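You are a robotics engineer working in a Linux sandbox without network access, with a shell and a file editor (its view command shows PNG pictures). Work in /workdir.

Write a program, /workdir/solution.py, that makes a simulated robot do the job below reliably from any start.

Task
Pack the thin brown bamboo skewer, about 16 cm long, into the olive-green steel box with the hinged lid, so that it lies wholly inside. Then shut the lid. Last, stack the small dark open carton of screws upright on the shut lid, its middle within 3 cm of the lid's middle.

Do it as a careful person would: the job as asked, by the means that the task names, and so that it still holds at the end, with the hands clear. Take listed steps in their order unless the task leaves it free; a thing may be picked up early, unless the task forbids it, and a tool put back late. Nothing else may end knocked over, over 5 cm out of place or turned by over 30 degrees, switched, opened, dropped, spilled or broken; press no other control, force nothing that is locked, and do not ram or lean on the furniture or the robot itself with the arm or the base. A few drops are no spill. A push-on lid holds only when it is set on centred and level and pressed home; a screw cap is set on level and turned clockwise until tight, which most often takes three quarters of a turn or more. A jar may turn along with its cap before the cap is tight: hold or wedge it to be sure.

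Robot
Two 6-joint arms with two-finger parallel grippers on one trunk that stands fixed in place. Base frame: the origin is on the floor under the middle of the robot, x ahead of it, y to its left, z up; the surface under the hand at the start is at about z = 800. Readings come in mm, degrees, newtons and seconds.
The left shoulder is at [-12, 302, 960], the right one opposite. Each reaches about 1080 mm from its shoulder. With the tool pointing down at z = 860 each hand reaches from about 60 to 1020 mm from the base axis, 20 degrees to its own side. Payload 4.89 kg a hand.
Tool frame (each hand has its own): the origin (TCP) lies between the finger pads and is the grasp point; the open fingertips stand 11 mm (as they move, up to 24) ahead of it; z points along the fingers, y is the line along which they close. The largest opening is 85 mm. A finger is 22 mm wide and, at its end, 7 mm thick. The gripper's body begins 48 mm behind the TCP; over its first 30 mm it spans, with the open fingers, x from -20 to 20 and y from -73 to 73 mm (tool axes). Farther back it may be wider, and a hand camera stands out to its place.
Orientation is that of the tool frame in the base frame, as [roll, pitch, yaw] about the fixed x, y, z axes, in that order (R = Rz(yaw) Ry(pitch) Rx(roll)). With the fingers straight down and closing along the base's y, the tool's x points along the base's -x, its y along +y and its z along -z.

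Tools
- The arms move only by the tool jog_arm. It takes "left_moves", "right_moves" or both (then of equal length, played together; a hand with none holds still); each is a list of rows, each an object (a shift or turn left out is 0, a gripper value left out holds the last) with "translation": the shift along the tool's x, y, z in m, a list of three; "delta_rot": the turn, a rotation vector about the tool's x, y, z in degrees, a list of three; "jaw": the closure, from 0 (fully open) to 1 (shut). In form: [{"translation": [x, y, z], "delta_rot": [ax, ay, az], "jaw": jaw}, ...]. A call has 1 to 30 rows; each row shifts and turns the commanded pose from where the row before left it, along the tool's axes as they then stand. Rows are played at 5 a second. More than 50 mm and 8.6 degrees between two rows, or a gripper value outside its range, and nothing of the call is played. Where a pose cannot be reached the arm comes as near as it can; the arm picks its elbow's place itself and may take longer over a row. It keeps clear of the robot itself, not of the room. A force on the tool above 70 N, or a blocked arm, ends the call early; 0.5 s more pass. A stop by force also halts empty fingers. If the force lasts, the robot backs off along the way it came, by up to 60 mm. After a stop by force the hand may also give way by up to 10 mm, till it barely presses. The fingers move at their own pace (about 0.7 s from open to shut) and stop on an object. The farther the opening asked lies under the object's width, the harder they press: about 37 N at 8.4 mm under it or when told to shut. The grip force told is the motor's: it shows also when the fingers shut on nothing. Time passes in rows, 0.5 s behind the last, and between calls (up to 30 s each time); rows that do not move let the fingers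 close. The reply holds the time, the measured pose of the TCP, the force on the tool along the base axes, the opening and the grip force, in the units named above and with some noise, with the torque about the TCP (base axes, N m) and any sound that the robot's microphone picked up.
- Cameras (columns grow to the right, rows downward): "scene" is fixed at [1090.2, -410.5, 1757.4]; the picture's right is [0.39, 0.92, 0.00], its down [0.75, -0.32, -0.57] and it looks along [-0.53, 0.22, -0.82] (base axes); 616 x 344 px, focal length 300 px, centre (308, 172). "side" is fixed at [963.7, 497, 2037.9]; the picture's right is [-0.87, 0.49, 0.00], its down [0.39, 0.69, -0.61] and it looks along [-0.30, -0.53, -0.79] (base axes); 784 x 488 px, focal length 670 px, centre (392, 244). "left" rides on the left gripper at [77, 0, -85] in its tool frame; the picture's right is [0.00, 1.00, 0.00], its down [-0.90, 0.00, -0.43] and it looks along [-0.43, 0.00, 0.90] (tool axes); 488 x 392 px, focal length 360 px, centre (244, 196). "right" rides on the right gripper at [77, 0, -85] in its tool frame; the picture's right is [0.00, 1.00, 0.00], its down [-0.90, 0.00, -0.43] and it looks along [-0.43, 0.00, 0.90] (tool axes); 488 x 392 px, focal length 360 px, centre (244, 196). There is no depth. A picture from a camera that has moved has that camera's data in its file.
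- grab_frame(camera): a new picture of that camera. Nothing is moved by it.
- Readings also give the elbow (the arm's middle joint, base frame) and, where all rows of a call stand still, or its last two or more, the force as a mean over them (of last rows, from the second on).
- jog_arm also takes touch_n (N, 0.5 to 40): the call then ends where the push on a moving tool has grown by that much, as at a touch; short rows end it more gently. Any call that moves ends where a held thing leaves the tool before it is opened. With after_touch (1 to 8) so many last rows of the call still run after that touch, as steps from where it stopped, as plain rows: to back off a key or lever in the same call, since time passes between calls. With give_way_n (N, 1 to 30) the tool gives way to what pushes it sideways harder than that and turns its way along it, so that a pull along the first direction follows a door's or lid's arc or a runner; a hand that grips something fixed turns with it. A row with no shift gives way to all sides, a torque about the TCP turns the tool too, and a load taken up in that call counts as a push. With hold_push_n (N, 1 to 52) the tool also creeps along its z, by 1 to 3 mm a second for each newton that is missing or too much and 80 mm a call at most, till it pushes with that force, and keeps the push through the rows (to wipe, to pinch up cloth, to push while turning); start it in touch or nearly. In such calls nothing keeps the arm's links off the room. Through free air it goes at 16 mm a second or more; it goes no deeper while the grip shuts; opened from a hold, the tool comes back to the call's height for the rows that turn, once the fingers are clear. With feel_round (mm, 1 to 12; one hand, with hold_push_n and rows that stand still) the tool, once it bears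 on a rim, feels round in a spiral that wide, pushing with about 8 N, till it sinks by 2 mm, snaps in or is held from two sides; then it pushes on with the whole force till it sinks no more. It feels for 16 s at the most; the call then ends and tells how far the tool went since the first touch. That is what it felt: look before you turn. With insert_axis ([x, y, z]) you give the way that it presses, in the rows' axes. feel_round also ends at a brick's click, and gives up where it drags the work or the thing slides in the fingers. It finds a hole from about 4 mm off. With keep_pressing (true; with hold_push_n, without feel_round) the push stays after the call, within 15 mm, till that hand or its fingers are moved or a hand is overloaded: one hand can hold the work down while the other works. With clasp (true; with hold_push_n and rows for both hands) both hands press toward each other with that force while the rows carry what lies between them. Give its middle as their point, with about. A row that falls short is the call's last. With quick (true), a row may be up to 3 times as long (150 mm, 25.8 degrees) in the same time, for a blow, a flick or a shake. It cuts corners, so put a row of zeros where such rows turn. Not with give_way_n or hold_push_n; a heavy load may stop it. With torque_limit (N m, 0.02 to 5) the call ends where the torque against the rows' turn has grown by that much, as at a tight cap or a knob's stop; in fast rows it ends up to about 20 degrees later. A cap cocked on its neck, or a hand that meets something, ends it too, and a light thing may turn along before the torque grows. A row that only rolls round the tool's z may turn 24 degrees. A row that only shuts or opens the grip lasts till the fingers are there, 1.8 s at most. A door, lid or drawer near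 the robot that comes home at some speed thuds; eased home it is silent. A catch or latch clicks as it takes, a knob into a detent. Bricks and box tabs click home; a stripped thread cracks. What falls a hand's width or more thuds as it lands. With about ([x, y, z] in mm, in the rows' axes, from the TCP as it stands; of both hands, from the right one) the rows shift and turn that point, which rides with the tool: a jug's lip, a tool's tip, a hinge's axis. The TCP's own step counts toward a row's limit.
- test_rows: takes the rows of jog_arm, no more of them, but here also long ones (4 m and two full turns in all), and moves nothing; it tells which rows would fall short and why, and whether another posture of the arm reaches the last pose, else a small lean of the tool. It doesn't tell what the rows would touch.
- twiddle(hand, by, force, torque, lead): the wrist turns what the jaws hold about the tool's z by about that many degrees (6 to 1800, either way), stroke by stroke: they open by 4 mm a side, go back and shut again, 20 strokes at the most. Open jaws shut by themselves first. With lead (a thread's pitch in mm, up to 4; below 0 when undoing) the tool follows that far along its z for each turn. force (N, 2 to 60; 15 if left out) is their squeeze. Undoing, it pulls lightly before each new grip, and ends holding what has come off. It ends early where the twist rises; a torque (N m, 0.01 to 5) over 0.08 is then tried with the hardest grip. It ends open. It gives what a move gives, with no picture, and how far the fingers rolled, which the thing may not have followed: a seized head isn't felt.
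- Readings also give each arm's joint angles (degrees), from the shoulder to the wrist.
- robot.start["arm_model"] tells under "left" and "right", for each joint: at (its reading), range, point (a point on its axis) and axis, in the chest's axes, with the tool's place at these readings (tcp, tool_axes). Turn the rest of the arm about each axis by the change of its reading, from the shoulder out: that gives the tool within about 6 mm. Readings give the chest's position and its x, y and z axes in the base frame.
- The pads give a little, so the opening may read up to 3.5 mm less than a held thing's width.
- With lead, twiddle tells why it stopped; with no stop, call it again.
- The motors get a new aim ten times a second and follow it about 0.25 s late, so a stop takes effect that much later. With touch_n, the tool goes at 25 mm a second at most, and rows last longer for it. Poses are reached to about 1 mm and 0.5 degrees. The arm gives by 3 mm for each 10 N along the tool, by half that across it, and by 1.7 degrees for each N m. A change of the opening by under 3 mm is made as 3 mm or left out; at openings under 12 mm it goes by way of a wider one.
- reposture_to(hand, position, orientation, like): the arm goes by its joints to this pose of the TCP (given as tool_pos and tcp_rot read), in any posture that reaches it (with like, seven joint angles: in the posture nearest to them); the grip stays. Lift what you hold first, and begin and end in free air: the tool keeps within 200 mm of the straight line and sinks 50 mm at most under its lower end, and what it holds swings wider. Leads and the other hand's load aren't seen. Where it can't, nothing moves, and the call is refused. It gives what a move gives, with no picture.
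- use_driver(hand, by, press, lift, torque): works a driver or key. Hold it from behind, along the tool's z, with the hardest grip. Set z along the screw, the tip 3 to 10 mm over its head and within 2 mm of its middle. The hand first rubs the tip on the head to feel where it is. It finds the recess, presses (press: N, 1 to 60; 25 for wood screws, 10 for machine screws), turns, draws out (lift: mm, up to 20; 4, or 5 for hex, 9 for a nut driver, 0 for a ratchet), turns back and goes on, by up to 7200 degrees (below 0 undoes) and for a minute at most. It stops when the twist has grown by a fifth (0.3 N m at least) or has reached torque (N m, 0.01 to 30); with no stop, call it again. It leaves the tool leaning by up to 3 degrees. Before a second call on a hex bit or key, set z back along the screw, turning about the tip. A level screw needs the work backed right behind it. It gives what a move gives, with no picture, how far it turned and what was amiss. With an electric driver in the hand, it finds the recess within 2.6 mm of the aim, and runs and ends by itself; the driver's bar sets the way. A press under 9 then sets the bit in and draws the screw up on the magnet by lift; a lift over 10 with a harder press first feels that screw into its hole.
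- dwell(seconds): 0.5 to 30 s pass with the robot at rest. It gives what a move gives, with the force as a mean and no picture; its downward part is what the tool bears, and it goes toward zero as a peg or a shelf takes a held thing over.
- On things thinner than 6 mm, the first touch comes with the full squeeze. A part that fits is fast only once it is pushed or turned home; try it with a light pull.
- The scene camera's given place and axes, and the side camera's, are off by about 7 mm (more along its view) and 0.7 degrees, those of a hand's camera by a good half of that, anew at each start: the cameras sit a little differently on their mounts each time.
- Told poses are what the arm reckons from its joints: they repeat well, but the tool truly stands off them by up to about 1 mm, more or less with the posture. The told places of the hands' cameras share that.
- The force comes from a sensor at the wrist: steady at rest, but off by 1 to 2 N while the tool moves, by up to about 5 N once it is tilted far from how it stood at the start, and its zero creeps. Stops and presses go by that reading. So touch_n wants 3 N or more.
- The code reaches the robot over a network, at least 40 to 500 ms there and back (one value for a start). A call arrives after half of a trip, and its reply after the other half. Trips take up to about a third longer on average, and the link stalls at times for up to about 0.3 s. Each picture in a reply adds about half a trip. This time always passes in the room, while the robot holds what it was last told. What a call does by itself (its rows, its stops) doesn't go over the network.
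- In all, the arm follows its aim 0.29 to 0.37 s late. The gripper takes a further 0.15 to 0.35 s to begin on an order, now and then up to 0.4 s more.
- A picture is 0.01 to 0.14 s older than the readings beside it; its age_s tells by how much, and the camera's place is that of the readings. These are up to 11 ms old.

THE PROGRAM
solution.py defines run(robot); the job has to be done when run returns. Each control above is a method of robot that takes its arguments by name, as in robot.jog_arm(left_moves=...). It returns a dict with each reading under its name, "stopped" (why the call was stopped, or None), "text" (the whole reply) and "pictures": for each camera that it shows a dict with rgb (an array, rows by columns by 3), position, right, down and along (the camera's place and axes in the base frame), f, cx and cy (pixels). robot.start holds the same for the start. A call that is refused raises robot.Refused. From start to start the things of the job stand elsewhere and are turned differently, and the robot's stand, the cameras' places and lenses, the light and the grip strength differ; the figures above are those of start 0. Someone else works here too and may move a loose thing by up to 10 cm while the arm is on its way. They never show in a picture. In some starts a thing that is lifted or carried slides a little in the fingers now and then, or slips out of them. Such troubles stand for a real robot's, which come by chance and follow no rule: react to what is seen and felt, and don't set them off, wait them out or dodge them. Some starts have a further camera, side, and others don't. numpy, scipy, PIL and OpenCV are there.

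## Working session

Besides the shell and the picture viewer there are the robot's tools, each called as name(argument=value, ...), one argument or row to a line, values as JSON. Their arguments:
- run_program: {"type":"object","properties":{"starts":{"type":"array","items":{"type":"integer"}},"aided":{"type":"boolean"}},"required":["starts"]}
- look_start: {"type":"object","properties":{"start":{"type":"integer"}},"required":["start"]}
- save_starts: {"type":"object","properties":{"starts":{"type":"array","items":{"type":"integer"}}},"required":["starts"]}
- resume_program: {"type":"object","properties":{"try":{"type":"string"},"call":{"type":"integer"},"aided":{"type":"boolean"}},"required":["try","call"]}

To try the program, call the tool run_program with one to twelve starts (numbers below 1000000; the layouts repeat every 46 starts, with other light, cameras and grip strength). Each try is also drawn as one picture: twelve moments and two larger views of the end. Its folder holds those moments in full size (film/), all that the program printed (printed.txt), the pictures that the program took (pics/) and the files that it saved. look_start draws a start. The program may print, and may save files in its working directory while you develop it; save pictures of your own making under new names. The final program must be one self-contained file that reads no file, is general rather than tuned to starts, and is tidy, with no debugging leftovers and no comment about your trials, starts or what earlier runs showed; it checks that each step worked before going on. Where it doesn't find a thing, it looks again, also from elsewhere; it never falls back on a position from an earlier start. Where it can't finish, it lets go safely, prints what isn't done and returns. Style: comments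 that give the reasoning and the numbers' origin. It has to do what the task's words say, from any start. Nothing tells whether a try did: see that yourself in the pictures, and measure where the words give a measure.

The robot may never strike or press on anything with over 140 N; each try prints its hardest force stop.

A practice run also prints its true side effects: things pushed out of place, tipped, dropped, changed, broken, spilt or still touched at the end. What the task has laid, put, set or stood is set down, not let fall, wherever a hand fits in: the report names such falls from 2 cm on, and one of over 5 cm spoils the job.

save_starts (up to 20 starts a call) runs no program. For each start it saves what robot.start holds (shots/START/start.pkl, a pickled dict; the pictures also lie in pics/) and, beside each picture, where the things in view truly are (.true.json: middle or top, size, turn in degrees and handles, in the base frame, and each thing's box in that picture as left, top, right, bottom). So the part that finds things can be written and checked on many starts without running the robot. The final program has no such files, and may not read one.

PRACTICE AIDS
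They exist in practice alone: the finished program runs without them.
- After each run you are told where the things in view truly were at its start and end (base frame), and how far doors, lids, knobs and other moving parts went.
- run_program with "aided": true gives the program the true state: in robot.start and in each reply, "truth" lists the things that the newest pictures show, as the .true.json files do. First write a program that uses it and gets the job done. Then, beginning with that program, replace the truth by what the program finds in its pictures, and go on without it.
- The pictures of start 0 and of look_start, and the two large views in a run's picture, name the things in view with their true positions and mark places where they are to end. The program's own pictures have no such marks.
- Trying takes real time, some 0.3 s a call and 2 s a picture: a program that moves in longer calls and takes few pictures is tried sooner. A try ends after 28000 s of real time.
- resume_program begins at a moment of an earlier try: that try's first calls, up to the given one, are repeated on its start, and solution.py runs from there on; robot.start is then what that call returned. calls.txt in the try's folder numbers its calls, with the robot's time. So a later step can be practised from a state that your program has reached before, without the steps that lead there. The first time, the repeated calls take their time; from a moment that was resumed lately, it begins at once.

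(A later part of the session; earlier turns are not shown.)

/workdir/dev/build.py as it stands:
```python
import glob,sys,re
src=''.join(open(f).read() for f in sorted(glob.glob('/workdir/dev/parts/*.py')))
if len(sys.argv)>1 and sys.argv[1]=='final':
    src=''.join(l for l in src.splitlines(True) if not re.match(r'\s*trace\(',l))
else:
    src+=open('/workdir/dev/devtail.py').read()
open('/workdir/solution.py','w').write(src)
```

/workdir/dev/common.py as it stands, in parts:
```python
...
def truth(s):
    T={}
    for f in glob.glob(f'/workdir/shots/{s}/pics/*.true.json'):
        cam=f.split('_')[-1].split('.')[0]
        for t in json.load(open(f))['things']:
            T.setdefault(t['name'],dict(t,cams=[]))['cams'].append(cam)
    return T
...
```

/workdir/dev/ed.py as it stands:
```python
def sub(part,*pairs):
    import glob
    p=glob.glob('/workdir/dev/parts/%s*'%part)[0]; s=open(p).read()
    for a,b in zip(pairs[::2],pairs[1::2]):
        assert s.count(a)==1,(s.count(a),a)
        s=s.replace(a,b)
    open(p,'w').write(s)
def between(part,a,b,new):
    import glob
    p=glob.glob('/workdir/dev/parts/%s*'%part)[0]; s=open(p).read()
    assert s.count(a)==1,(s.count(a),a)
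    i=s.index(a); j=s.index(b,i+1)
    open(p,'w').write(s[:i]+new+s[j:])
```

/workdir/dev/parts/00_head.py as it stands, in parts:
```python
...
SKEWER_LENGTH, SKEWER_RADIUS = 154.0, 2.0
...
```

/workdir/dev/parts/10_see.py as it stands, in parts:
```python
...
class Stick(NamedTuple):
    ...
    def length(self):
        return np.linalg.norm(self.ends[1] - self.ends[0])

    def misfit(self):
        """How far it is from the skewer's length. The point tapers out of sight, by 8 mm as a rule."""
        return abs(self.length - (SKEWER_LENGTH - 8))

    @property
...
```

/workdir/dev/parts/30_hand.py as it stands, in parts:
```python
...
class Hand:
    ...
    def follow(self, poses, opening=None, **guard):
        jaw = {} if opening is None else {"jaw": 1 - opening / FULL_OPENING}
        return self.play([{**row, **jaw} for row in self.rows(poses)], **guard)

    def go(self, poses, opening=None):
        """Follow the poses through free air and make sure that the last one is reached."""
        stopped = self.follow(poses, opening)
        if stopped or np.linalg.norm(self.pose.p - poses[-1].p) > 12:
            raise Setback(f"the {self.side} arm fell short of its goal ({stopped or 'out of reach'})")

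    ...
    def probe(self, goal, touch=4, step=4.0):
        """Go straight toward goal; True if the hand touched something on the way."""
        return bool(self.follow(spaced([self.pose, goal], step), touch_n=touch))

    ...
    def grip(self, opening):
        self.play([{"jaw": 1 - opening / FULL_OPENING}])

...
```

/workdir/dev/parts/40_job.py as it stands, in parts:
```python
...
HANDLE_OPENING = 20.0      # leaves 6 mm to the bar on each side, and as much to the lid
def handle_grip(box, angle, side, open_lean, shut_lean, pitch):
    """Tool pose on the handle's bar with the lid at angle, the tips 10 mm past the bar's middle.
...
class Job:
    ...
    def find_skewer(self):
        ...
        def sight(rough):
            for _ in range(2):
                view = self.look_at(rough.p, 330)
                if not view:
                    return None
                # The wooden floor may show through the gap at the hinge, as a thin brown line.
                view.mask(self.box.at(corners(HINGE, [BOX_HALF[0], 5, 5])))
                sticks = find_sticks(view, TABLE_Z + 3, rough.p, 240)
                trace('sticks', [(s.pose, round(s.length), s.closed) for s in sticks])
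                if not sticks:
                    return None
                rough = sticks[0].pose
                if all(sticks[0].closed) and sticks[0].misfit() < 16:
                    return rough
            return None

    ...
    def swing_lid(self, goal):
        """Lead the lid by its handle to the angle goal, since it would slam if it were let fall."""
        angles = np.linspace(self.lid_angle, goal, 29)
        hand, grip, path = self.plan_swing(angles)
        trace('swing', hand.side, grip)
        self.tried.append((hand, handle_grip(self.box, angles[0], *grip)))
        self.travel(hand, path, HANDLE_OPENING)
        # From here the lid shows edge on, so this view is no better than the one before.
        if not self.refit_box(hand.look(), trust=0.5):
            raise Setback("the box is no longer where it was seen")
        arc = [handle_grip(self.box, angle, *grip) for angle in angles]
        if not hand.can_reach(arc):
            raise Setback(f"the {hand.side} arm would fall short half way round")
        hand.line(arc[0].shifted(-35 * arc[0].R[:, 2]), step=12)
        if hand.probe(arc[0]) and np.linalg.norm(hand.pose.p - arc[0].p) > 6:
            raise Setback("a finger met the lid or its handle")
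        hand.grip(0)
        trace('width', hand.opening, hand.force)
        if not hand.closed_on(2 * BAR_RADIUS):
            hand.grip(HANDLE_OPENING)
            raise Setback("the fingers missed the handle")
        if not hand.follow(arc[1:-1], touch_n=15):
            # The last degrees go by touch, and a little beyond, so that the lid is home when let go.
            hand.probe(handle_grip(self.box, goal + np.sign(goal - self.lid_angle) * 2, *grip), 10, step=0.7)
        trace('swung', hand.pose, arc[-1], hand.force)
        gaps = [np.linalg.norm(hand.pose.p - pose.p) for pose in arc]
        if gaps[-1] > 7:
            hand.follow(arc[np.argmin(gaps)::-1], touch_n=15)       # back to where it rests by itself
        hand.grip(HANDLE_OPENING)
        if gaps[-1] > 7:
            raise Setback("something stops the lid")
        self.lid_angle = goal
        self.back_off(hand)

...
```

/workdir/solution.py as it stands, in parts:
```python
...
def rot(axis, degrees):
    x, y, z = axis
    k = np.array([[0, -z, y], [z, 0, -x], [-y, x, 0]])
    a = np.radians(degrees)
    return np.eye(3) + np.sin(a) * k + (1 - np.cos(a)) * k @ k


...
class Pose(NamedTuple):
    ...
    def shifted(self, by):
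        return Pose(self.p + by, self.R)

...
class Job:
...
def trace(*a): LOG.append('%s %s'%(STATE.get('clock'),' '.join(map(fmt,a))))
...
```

View /workdir/out/m.png

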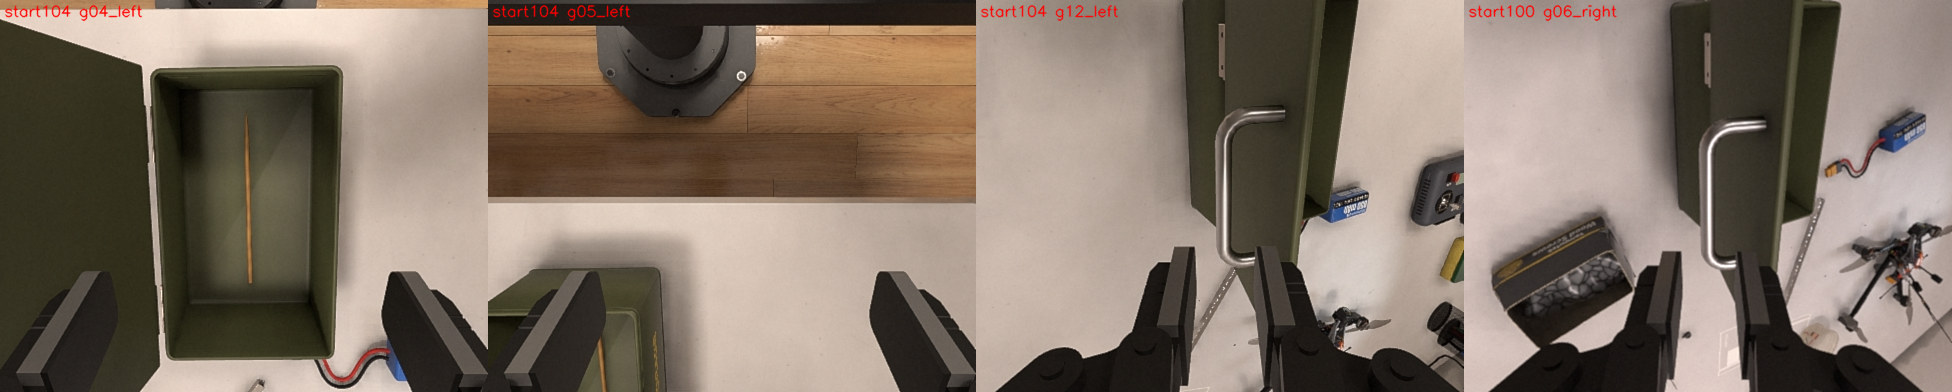

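```bash
cd /workdir/dev; python3 - <<'E'
from ed import *
sub('10','''        """How far it is from the skewer's length. The point tapers out of sight, by 8 mm as a rule."""
        return abs(self.length - (SKEWER_LENGTH - 8))
''','''        """How unlike the whole skewer it is, in mm. The point tapers out of sight, by 8 mm as a rule."""
        return abs(self.length - (SKEWER_LENGTH - 8)) + 16 * self.closed.count(False)
''')
sub('40','''                if all(sticks[0].closed) and sticks[0].misfit() < 16:''','''                if sticks[0].misfit() < 16:''',
'''        if not hand.follow(arc[1:-1], touch_n=15):
            # The last degrees go by touch, and a little beyond, so that the lid is home when let go.
            hand.probe(handle_grip(self.box, goal + np.sign(goal - self.lid_angle) * 2, *grip), 10, step=0.7)
''','''        if not hand.follow(arc[1:-1], touch_n=15):
            # The last degrees go by touch. The bar may have crept between the pads, so the aim lies beyond.
            hand.probe(handle_grip(self.box, goal + 2 if goal else -6, *grip), 10, step=0.7)
''',
'''        if gaps[-1] > 7:
            hand.follow(arc[np.argmin(gaps)::-1], touch_n=15)       # back to where it rests by itself
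        hand.grip(HANDLE_OPENING)
        if gaps[-1] > 7:
''','''        stuck = gaps[-1] > max(7, gaps[-2])
        if stuck:
            hand.follow(arc[np.argmin(gaps)::-1], touch_n=15)       # back to where it rests by itself
        hand.grip(HANDLE_OPENING)
        if stuck:
''','trust=0.5','trust=0.3')
E
python3 build.py; cd ../runs; grep -H "Setback" 0{13,14,15,16,17,18,19,34,35}_*/printed.txt | sed 's/printed.txt:Setback//' | cut -c1-110; grep -h swung 0{17,18,19,34,35}_*/log.txt | sed 's/[|(]/ /g' | awk '{print $5}' | sort -n | tr '\n' ' '
```

```text
013_start20/: the left arm fell short of its goal (stopped in row 28 (left hand): the held thing left the tool
013_start4/: the left arm fell short of its goal (out of reach).
014_start0/: the box could not be made out under the hand.
014_start0/: the carton is no longer where it was seen.
014_start1/: the carton is no longer where it was seen.
014_start1/: the carton is no longer where it was seen.
014_start1/: the carton is no longer where it was seen.
014_start1/: the carton is no longer where it was seen.
014_start10/: the carton is no longer where it was seen.
014_start10/: the carton is no longer where it was seen.
014_start10/: the carton is no longer where it was seen.
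014_start10/: the carton is no longer where it was seen.
014_start10/: the carton is no longer where it was seen.
014_start10/: the carton is no longer where it was seen.
014_start28/: the carton is no longer where it was seen.
014_start28/: the right arm fell short of its goal (out of reach).
014_start28/: the carton is no longer where it was seen.
014_start28/: the carton is no longer where it was seen.
014_start28/: the carton is no longer where it was seen.
014_start28/: the carton was not found.
014_start5/: the carton is no longer where it was seen.
014_start5/: the carton is no longer where it was seen.
014_start5/: the carton is no longer where it was seen.
014_start5/: the carton is no longer where it was seen.
014_start5/: the carton is no longer where it was seen.
014_start5/: the carton is no longer where it was seen.
014_start6/: the right arm fell short of its goal (stopped in row 5 (right hand): the force on the tool passed
014_start6/: the fingers missed the skewer.
014_start6/: a finger met the lid or its handle.
014_start6/: the box is no longer where it was seen.
014_start6/: the fingers missed the handle.
014_start6/: the fingers missed the handle.
014_start6/: the box is no longer where it was seen.
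014_start6/: the fingers missed the handle.
014_start7/: what the hand held has slipped out.
014_start7/: a finger met something beside the carton.
014_start7/: the carton is no longer where it was seen.
014_start7/: the carton is no longer where it was seen.
014_start7/: the carton is no longer where it was seen.
014_start7/: the carton is no longer where it was seen.
014_start7/: the carton is no longer where it was seen.
014_start9/: the carton was not found.
014_start9/: the carton is no longer where it was seen.
014_start9/: the carton is no longer where it was seen.
014_start9/: the carton is no longer where it was seen.
014_start9/: the carton is no longer where it was seen.
014_start9/: the carton was not found.
015_start40/: the skewer was not found.
015_start40/: the skewer was not found.
015_start40/: the skewer was not found.
015_start44/: what the hand held has slipped out.
015_start7/: what the hand held has slipped out.
015_start7/: the carton has slipped out.
017_start21/: the fingers missed the skewer.
017_start21/: what the hand held has slipped out.
017_start23/: what the hand held has slipped out.
017_start23/: what the hand held has slipped out.
017_start27/: a finger met the lid or its handle.
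017_start30/: a finger met the lid or its handle.
017_start31/: a finger met the lid or its handle.
017_start31/: what the hand held has slipped out.
018_start41/: what the hand held has slipped out.
018_start41/: what the hand held has slipped out.
018_start42/: the fingers missed the skewer.
019_start21/: what the hand held has slipped out.
019_start21/: the fingers missed the skewer.
019_start21/: what the hand held has slipped out.
019_start21/: the carton has slipped out.
019_start25/: what the hand held has slipped out.
019_start25/: the skewer was not found.
019_start25/: the skewer was not found.
019_start25/: the skewer was not found.
019_start25/: the skewer was not found.
019_start25/: the skewer was not found.
019_start25/: the skewer was not found.
019_start25/: the skewer was not found.
019_start25/: the skewer was not found.
019_start25/: no arm can bring the skewer to the box.
034_start21/: what the hand held has slipped out.
034_start24/: what the hand held has slipped out.
035_start105/: what the hand held has slipped out.
928.2 928.5 928.9 929.0 929.0 929.0 929.0 929.1 929.2 929.3 929.4 929.4 929.4 929.5 929.5 929.5 929.6 929.6 929.7 929.7 929.7 929.7 929.7 929.8 929.8 929.9 929.9 930.0 930.1 930.1 930.3 930.3 930.3 930.4 930.5 930.5 930.6 930.6 930.7 931.0 931.1 931.1 931.3 931.4 931.5 931.9 933.0 933.4 
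```

```bash
cd /workdir/dev; cat > moved.py <<'E'
import sys,glob,re,os,numpy as np
from common import truth
for d in sorted(sum((glob.glob('/workdir/runs/%s*'%a) for a in sys.argv[1:]),[])):
    if not os.path.exists(d+'/log.txt'): continue
    T=truth(int(d.split('start')[1])%46); P={'sk':T['long bamboo skewer']['centre'],'box':T['steel battery box']['centre'],'ct':T['box of wood screws']['centre']}
    took=set(); out=[]
    for l in open(d+'/log.txt'):
        w=l.split()
        if len(w)>2 and w[1]=='width': took.add('sk' if float(w[2])<6 else 'ct' if float(w[2])>50 else '')
        if len(w)>2 and w[1]=='nudge': took.add('ct')
        if ' pic ' in l:
            for n,v in re.findall(r'(sk|box|ct) (\[.*?\])',l):
                v=eval(v)
                if n not in took and np.linalg.norm(np.subtract(v,P[n]))>9: out.append((w[0],n,np.subtract(v,P[n]).tolist()))
                P[n]=v
    if out: print(os.path.basename(d),out)
E
python3 moved.py 00[7-9] 01 02 03
```

```text
019_start15 [('45.2', 'box', [10.0, -8.0, 0.0])]
027_start24 [('50.5', 'sk', [-45.0, -22.0, 0.0])]
028_start25 [('64.9', 'sk', [-386.0, 149.0, 4.0])]
031_start25 [('68.6', 'sk', [2.0, -9.0, 1.0])]
```

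```bash
cd /workdir/dev; cat > inj1.py <<'E'

# ---- fault injection: beliefs shifted as if someone had moved the thing after it was seen
CNT={}
def rng_for(s,key):
    return np.random.default_rng([SEED,int(abs(s.robot.start['left_tool_pos'][0])*10),len(key),ord(key[0]),CNT[key]])
def jog(s,key,when):
    CNT[key]=CNT.get(key,0)+1
    if CNT[key] not in when: return None
    r=rng_for(s,key); a=r.uniform(0,360); v=rot(Z,a)@X*r.uniform(15,100); trace('INJECT',key,v.round()); return v
_fs,_fc,_ps,_tk=Job.find_skewer,Job.find_carton,Job.plan_swing,Job.take
def fs(s):
    p=_fs(s); v=jog(s,'skewer',(1,))
    if v is not None: p=s.last_seen['skewer']=p.shifted(v*[-1 if v[0]>0 else 1,1,1])
    return p
def fc(s):
    p=_fc(s); v=jog(s,'carton',(1,))
    if v is not None: p=s.last_seen['carton']=p.shifted(v)
    return p
def ps(s,angles):
    v=jog(s,'lid',(1,))
    if v is not None: s.box=s.box.shifted(v)
    return _ps(s,angles)
def tk(s,cargo,*a):
    r=_tk(s,cargo,*a); v=jog(s,'box'+cargo.name,(1,))
    if v is not None: s.box=s.box.shifted(v)
    return r
Job.find_skewer,Job.find_carton,Job.plan_swing,Job.take=fs,fc,ps,tk
E
python3 build.py; (echo "SEED=1"; cat inj1.py) >> ../solution.py
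```

```text
(no output)
```

run_program(
  starts=[112,114,116,118,121,123],
  aided=true,
)

```text
start 112: the program ran to its end; ended at 340 s after 131 calls; force stops 0; side effects: none; picture: runs/036_start112/film.png
truly, at the start (base frame, mm): long bamboo skewer middle [946.0, -84.0, 802.0], turned -51.0 degrees; steel battery box middle [635.0, -91.0, 842.0], turned -118.0 degrees; battery box lid middle [709.0, -130.0, 949.0], turned to 105.0 degrees (shut 0.0, open 105.0); box of wood screws middle [631.0, -304.0, 826.0], turned -90.0 degrees
truly, at the end (base frame, mm): long bamboo skewer middle [635.0, -94.0, 806.0], turned 63.0 degrees; steel battery box middle [634.0, -91.0, 842.0], turned -117.0 degrees; battery box lid middle [632.0, -90.0, 890.0], turned to -0.0 degrees (shut 0.0, open 105.0); box of wood screws middle [650.0, -100.0, 917.0], turned 63.0 degrees; anticlockwise spare propeller middle [480.0, -510.0, 803.0], turned -96.0 degrees
truly, parts that move: battery box lid turns from 0 (shut) to 105 (open) degrees: 105 at the start, -0 to 105 on the way, -0 at the end; tape lock slides from 0 (shut) to 5 (open) mm: 0 at the start, 0 to 0 on the way, 0 at the end; front left motor turns from 0 (shut) to 360 (open) degrees: -0 at the start, -0 to -0 on the way, -0 at the end; flight camera turns from 0 (shut) to 50 (open) degrees: 17 at the start, 17 to 17 on the way, 17 at the end; rear left motor turns from 0 (shut) to 360 (open) degrees: 0 at the start, 0 to 0 on the way, 0 at the end; pitch stick turns from -26 (shut) to 26 (open) degrees: 0 at the start, 0 to 0 on the way, 0 at the end; charger mode dial turns from 0 (shut) to 120 (open) degrees: 120 at the start, 120 to 120 on the way, 120 at the end
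Setback: the skewer is no longer where it was seen.
Setback: the box is no longer where it was seen.
Setback: the carton is no longer where it was seen.
Done: the skewer is packed, the lid shut and the carton stacked on it.

start 114: the program ran to its end; ended at 257 s after 100 calls; force stops 0; side effects: none; picture: runs/036_start114/film.png
truly, at the start (base frame, mm): long bamboo skewer middle [896.0, -34.0, 802.0], turned -51.0 degrees; steel battery box middle [491.0, 230.0, 842.0], turned -74.0 degrees; battery box lid middle [571.0, 252.0, 949.0], turned to 105.0 degrees (shut 0.0, open 105.0); box of wood screws middle [491.0, -143.0, 826.0], turned -90.0 degrees; arming switch middle [679.0, 520.0, 840.0], slid to 0.0 (shut 0.0, open 10.0); pitch stick middle [723.0, 517.0, 851.0], turned to 0.0 degrees (shut -26.0, open 26.0); flight battery middle [685.0, 300.0, 814.0], turned -90.0 degrees; beeper switch middle [679.0, 610.0, 840.0], slid to 0.0 (shut 0.0, open 10.0); radio power switch middle [727.0, 565.0, 840.0], slid to 0.0 (shut 0.0, open 10.0); throttle stick middle [714.0, 603.0, 849.0], turned to -26.0 degrees (shut -26.0, open 26.0)
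truly, at the end (base frame, mm): long bamboo skewer middle [492.0, 232.0, 806.0], turned 105.0 degrees; steel battery box middle [490.0, 231.0, 842.0], turned -75.0 degrees; battery box lid middle [488.0, 230.0, 890.0], turned to -0.0 degrees (shut 0.0, open 105.0); box of wood screws middle [506.0, 235.0, 917.0], turned 105.0 degrees
truly, parts that move: battery box lid turns from 0 (shut) to 105 (open) degrees: 105 at the start, -0 to 105 on the way, -0 at the end; arming switch slides from 0 (shut) to 10 (open) mm: 0 at the start, 0 to 0 on the way, 0 at the end; pitch stick turns from -26 (shut) to 26 (open) degrees: 0 at the start, 0 to 0 on the way, 0 at the end; beeper switch slides from 0 (shut) to 10 (open) mm: 0 at the start, 0 to 0 on the way, 0 at the end; radio power switch slides from 0 (shut) to 10 (open) mm: 0 at the start, 0 to 0 on the way, 0 at the end; throttle stick turns from -26 (shut) to 26 (open) degrees: -26 at the start, -26 to -26 on the way, -26 at the end; front left motor turns from 0 (shut) to 360 (open) degrees: -0 at the start, -0 to -0 on the way, -0 at the end; rear left motor turns from 0 (shut) to 360 (open) degrees: 0 at the start, 0 to 0 on the way, 0 at the end
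Setback: the box is no longer where it was seen.
Setback: the carton is no longer where it was seen.
Done: the skewer is packed, the lid shut and the carton stacked on it.

start 116: the program ran to its end; ended at 224 s after 95 calls; force stops 0; side effects: none; picture: runs/036_start116/film.png
truly, at the start (base frame, mm): long bamboo skewer middle [896.0, -34.0, 802.0], turned -51.0 degrees; steel battery box middle [560.0, 40.0, 842.0], turned 13.0 degrees; battery box lid middle [541.0, 121.0, 949.0], turned to 105.0 degrees (shut 0.0, open 105.0); box of wood screws middle [414.0, -209.0, 826.0], turned -90.0 degrees; flight battery middle [685.0, 300.0, 814.0], turned -90.0 degrees; blue battery plug middle [685.0, 172.0, 804.0], turned 0.0 degrees; red lead of the blue battery middle [696.0, 225.0, 804.0]; black lead of the blue battery middle [706.0, 225.0, 803.0]
truly, at the end (base frame, mm): long bamboo skewer middle [562.0, 38.0, 806.0], turned -167.0 degrees; steel battery box middle [561.0, 38.0, 842.0], turned 13.0 degrees; battery box lid middle [562.0, 36.0, 890.0], turned to -0.0 degrees (shut 0.0, open 105.0); box of wood screws middle [558.0, 55.0, 917.0], turned -167.0 degrees
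truly, parts that move: battery box lid turns from 0 (shut) to 105 (open) degrees: 105 at the start, -0 to 105 on the way, -0 at the end; front left motor turns from 0 (shut) to 360 (open) degrees: -0 at the start, -0 to -0 on the way, -0 at the end; charger go key slides from 0 (shut) to 2 (open) mm: -0 at the start, -0 to -0 on the way, -0 at the end; charger end key slides from 0 (shut) to 2 (open) mm: -0 at the start, -0 to -0 on the way, -0 at the end; rear left motor turns from 0 (shut) to 360 (open) degrees: 0 at the start, 0 to 0 on the way, 0 at the end; flight camera turns from 0 (shut) to 50 (open) degrees: 17 at the start, 17 to 17 on the way, 17 at the end
Setback: the skewer is no longer where it was seen.
Setback: the box is no longer where it was seen.
Setback: the carton is no longer where it was seen.
Done: the skewer is packed, the lid shut and the carton stacked on it.

start 118: the program ran to its end; ended at 249 s after 100 calls; force stops 0; side effects: none; picture: runs/036_start118/film.png
truly, at the start (base frame, mm): long bamboo skewer middle [846.0, -34.0, 802.0], turned -51.0 degrees; steel battery box middle [460.0, 188.0, 842.0], turned 121.0 degrees; battery box lid middle [389.0, 145.0, 949.0], turned to 105.0 degrees (shut 0.0, open 105.0); box of wood screws middle [441.0, -219.0, 826.0], turned -90.0 degrees; flight battery middle [540.0, -460.0, 814.0], turned -90.0 degrees
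truly, at the end (base frame, mm): long bamboo skewer middle [461.0, 188.0, 806.0], turned -58.0 degrees; steel battery box middle [460.0, 189.0, 842.0], turned 122.0 degrees; battery box lid middle [462.0, 190.0, 890.0], turned to -0.0 degrees (shut 0.0, open 105.0); box of wood screws middle [446.0, 181.0, 917.0], turned -58.0 degrees; purple battery plug middle [540.0, -589.0, 804.0], turned 0.0 degrees
truly, parts that move: battery box lid turns from 0 (shut) to 105 (open) degrees: 105 at the start, -0 to 105 on the way, -0 at the end; front left motor turns from 0 (shut) to 360 (open) degrees: -0 at the start, -0 to -0 on the way, -0 at the end; rear left motor turns from 0 (shut) to 360 (open) degrees: 0 at the start, 0 to 0 on the way, 0 at the end; arming switch slides from 0 (shut) to 10 (open) mm: 0 at the start, 0 to 0 on the way, 0 at the end; pitch stick turns from -26 (shut) to 26 (open) degrees: 0 at the start, 0 to 0 on the way, 0 at the end; beeper switch slides from 0 (shut) to 10 (open) mm: 0 at the start, 0 to 0 on the way, 0 at the end; flight camera turns from 0 (shut) to 50 (open) degrees: 17 at the start, 17 to 17 on the way, 17 at the end; throttle stick turns from -26 (shut) to 26 (open) degrees: -26 at the start, -26 to -26 on the way, -26 at the end
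Setback: the skewer is no longer where it was seen.
Setback: the box is no longer where it was seen.
Setback: the carton is no longer where it was seen.
Done: the skewer is packed, the lid shut and the carton stacked on it.

start 121: the program ran to its end; ended at 282 s after 109 calls; force stops 0; side effects: none; picture: runs/036_start121/film.png
truly, at the start (base frame, mm): long bamboo skewer middle [896.0, -84.0, 802.0], turned -51.0 degrees; steel battery box middle [514.0, 222.0, 842.0], turned 57.0 degrees; battery box lid middle [444.0, 267.0, 949.0], turned to 105.0 degrees (shut 0.0, open 105.0); box of wood screws middle [439.0, -316.0, 826.0], turned -90.0 degrees; flight battery middle [685.0, 250.0, 814.0], turned -90.0 degrees
truly, at the end (base frame, mm): long bamboo skewer middle [518.0, 224.0, 806.0], turned 59.0 degrees; steel battery box middle [516.0, 220.0, 842.0], turned 58.0 degrees; battery box lid middle [518.0, 219.0, 890.0], turned to -0.0 degrees (shut 0.0, open 105.0); box of wood screws middle [502.0, 232.0, 917.0], turned -123.0 degrees; anticlockwise spare propeller middle [430.0, -510.0, 803.0], turned -96.0 degrees
truly, parts that move: battery box lid turns from 0 (shut) to 105 (open) degrees: 105 at the start, -0 to 105 on the way, -0 at the end; arming switch slides from 0 (shut) to 10 (open) mm: 0 at the start, 0 to 0 on the way, 0 at the end; pitch stick turns from -26 (shut) to 26 (open) degrees: 0 at the start, 0 to 0 on the way, 0 at the end; front left motor turns from 0 (shut) to 360 (open) degrees: -0 at the start, -0 to -0 on the way, -0 at the end; rear left motor turns from 0 (shut) to 360 (open) degrees: 0 at the start, 0 to 0 on the way, 0 at the end; flight camera turns from 0 (shut) to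 50 (open) degrees: 17 at the start, 17 to 17 on the way, 17 at the end; throttle stick turns from -26 (shut) to 26 (open) degrees: -26 at the start, -26 to -26 on the way, -26 at the end
Setback: the skewer is no longer where it was seen.
Setback: the box is no longer where it was seen.
Setback: the carton is no longer where it was seen.
Done: the skewer is packed, the lid shut and the carton stacked on it.

start 123: the program ran to its end; ended at 310 s after 122 calls; force stops 0; side effects: none; picture: runs/036_start123/film.png
truly, at the start (base frame, mm): long bamboo skewer middle [846.0, -84.0, 802.0], turned -51.0 degrees; steel battery box middle [460.0, 68.0, 842.0], turned -103.0 degrees; battery box lid middle [541.0, 49.0, 949.0], turned to 105.0 degrees (shut 0.0, open 105.0); box of wood screws middle [404.0, -175.0, 826.0], turned -90.0 degrees; flight battery middle [635.0, 250.0, 814.0], turned -90.0 degrees
truly, at the end (base frame, mm): long bamboo skewer middle [461.0, 71.0, 806.0], turned 77.0 degrees; steel battery box middle [459.0, 69.0, 842.0], turned -102.0 degrees; battery box lid middle [457.0, 69.0, 890.0], turned to -0.0 degrees (shut 0.0, open 105.0); box of wood screws middle [477.0, 65.0, 917.0], turned 77.0 degrees; anticlockwise spare propeller middle [380.0, -510.0, 803.0], turned -96.0 degrees; clockwise spare propeller middle [440.0, -510.0, 803.0], turned -78.0 degrees; purple battery plug middle [540.0, -639.0, 804.0], turned 0.0 degrees
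truly, parts that move: battery box lid turns from 0 (shut) to 105 (open) degrees: 105 at the start, -0 to 105 on the way, -0 at the end; front left motor turns from 0 (shut) to 360 (open) degrees: -0 at the start, -0 to -0 on the way, -0 at the end; tape lock slides from 0 (shut) to 5 (open) mm: 0 at the start, 0 to 0 on the way, 0 at the end; rear left motor turns from 0 (shut) to 360 (open) degrees: 0 at the start, 0 to 0 on the way, 0 at the end; flight camera turns from 0 (shut) to 50 (open) degrees: 17 at the start, 17 to 17 on the way, 17 at the end
Setback: the skewer is no longer where it was seen.
Setback: the box is no longer where it was seen.
Setback: the carton is no longer where it was seen.
Done: the skewer is packed, the lid shut and the carton stacked on it.
```

```bash
cd /workdir/dev; python3 sm.py 036 | cut -c1-150; grep -h swung ../runs/036_*/log.txt | cut -c1-130; python3 build.py
```

```text
036_start112 sk [2. 2.] ct [ 1. 18.] d=21 z=917 pics 29 relay  box 0.78 last 0.0 340.1 cpu 18.71
      232.8    !! [heard: thud] stopped in row 24 (right hand): the force on the tool changed by as much as was asked; the commanded pose now lies on 
036_start114 sk [-0.  2.] ct [ 0. 16.] d=19 z=917 pics 25   box 0.62 last 0.0 256.5 cpu 16.38
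036_start116 sk [ 1. -0.] ct [ 1. 17.] d=19 z=917 pics 25   box 0.9 last 0.12 223.8 cpu 16.34
036_start118 sk [-1. -0.] ct [ 1. 16.] d=18 z=917 pics 28   box 0.88 last 0.0 248.8 cpu 19.98
036_start121 sk [4. 0.] ct [ 3. 18.] d=21 z=917 pics 29   box 0.04 last 0.0 282.3 cpu 21.42
036_start123 sk [-2.  2.] ct [ 0. 18.] d=20 z=917 pics 28   box 0.93 last 0.0 309.9 cpu 19.70
232.8 swung (597.5 -77.1 928.2|179 -15 63.0) (598.7 -77.0 932.0|180 -15 62.3) [ 0.4 -0.4 -0.9]
119.5 swung (451.1 220.5 929.6|-179 0 -74.8) (451.5 220.2 932.5|-180 0 -74.9) [ 0.4  0.1 -0.3]
119.1 swung (570.7 -0.9 928.4|179 -0 -166.7) (569.0 1.2 932.5|-180 0 -166.9) [-0.2 -0.2  1.4]
136.6 swung (493.9 210.1 929.7|-179 0 122.1) (493.3 210.0 932.5|180 0 121.9) [-1.   0.2  0.2]
160.0 swung (553.3 202.3 929.4|-179 15 57.9) (551.5 202.7 932.0|180 15 57.3) [-0.7  0.6  0.1]
167.7 swung (420.7 78.4 931.7|180 -0 77.4) (420.8 77.9 932.5|180 0 77.2) [-0.4 -0.1  0.7]
```

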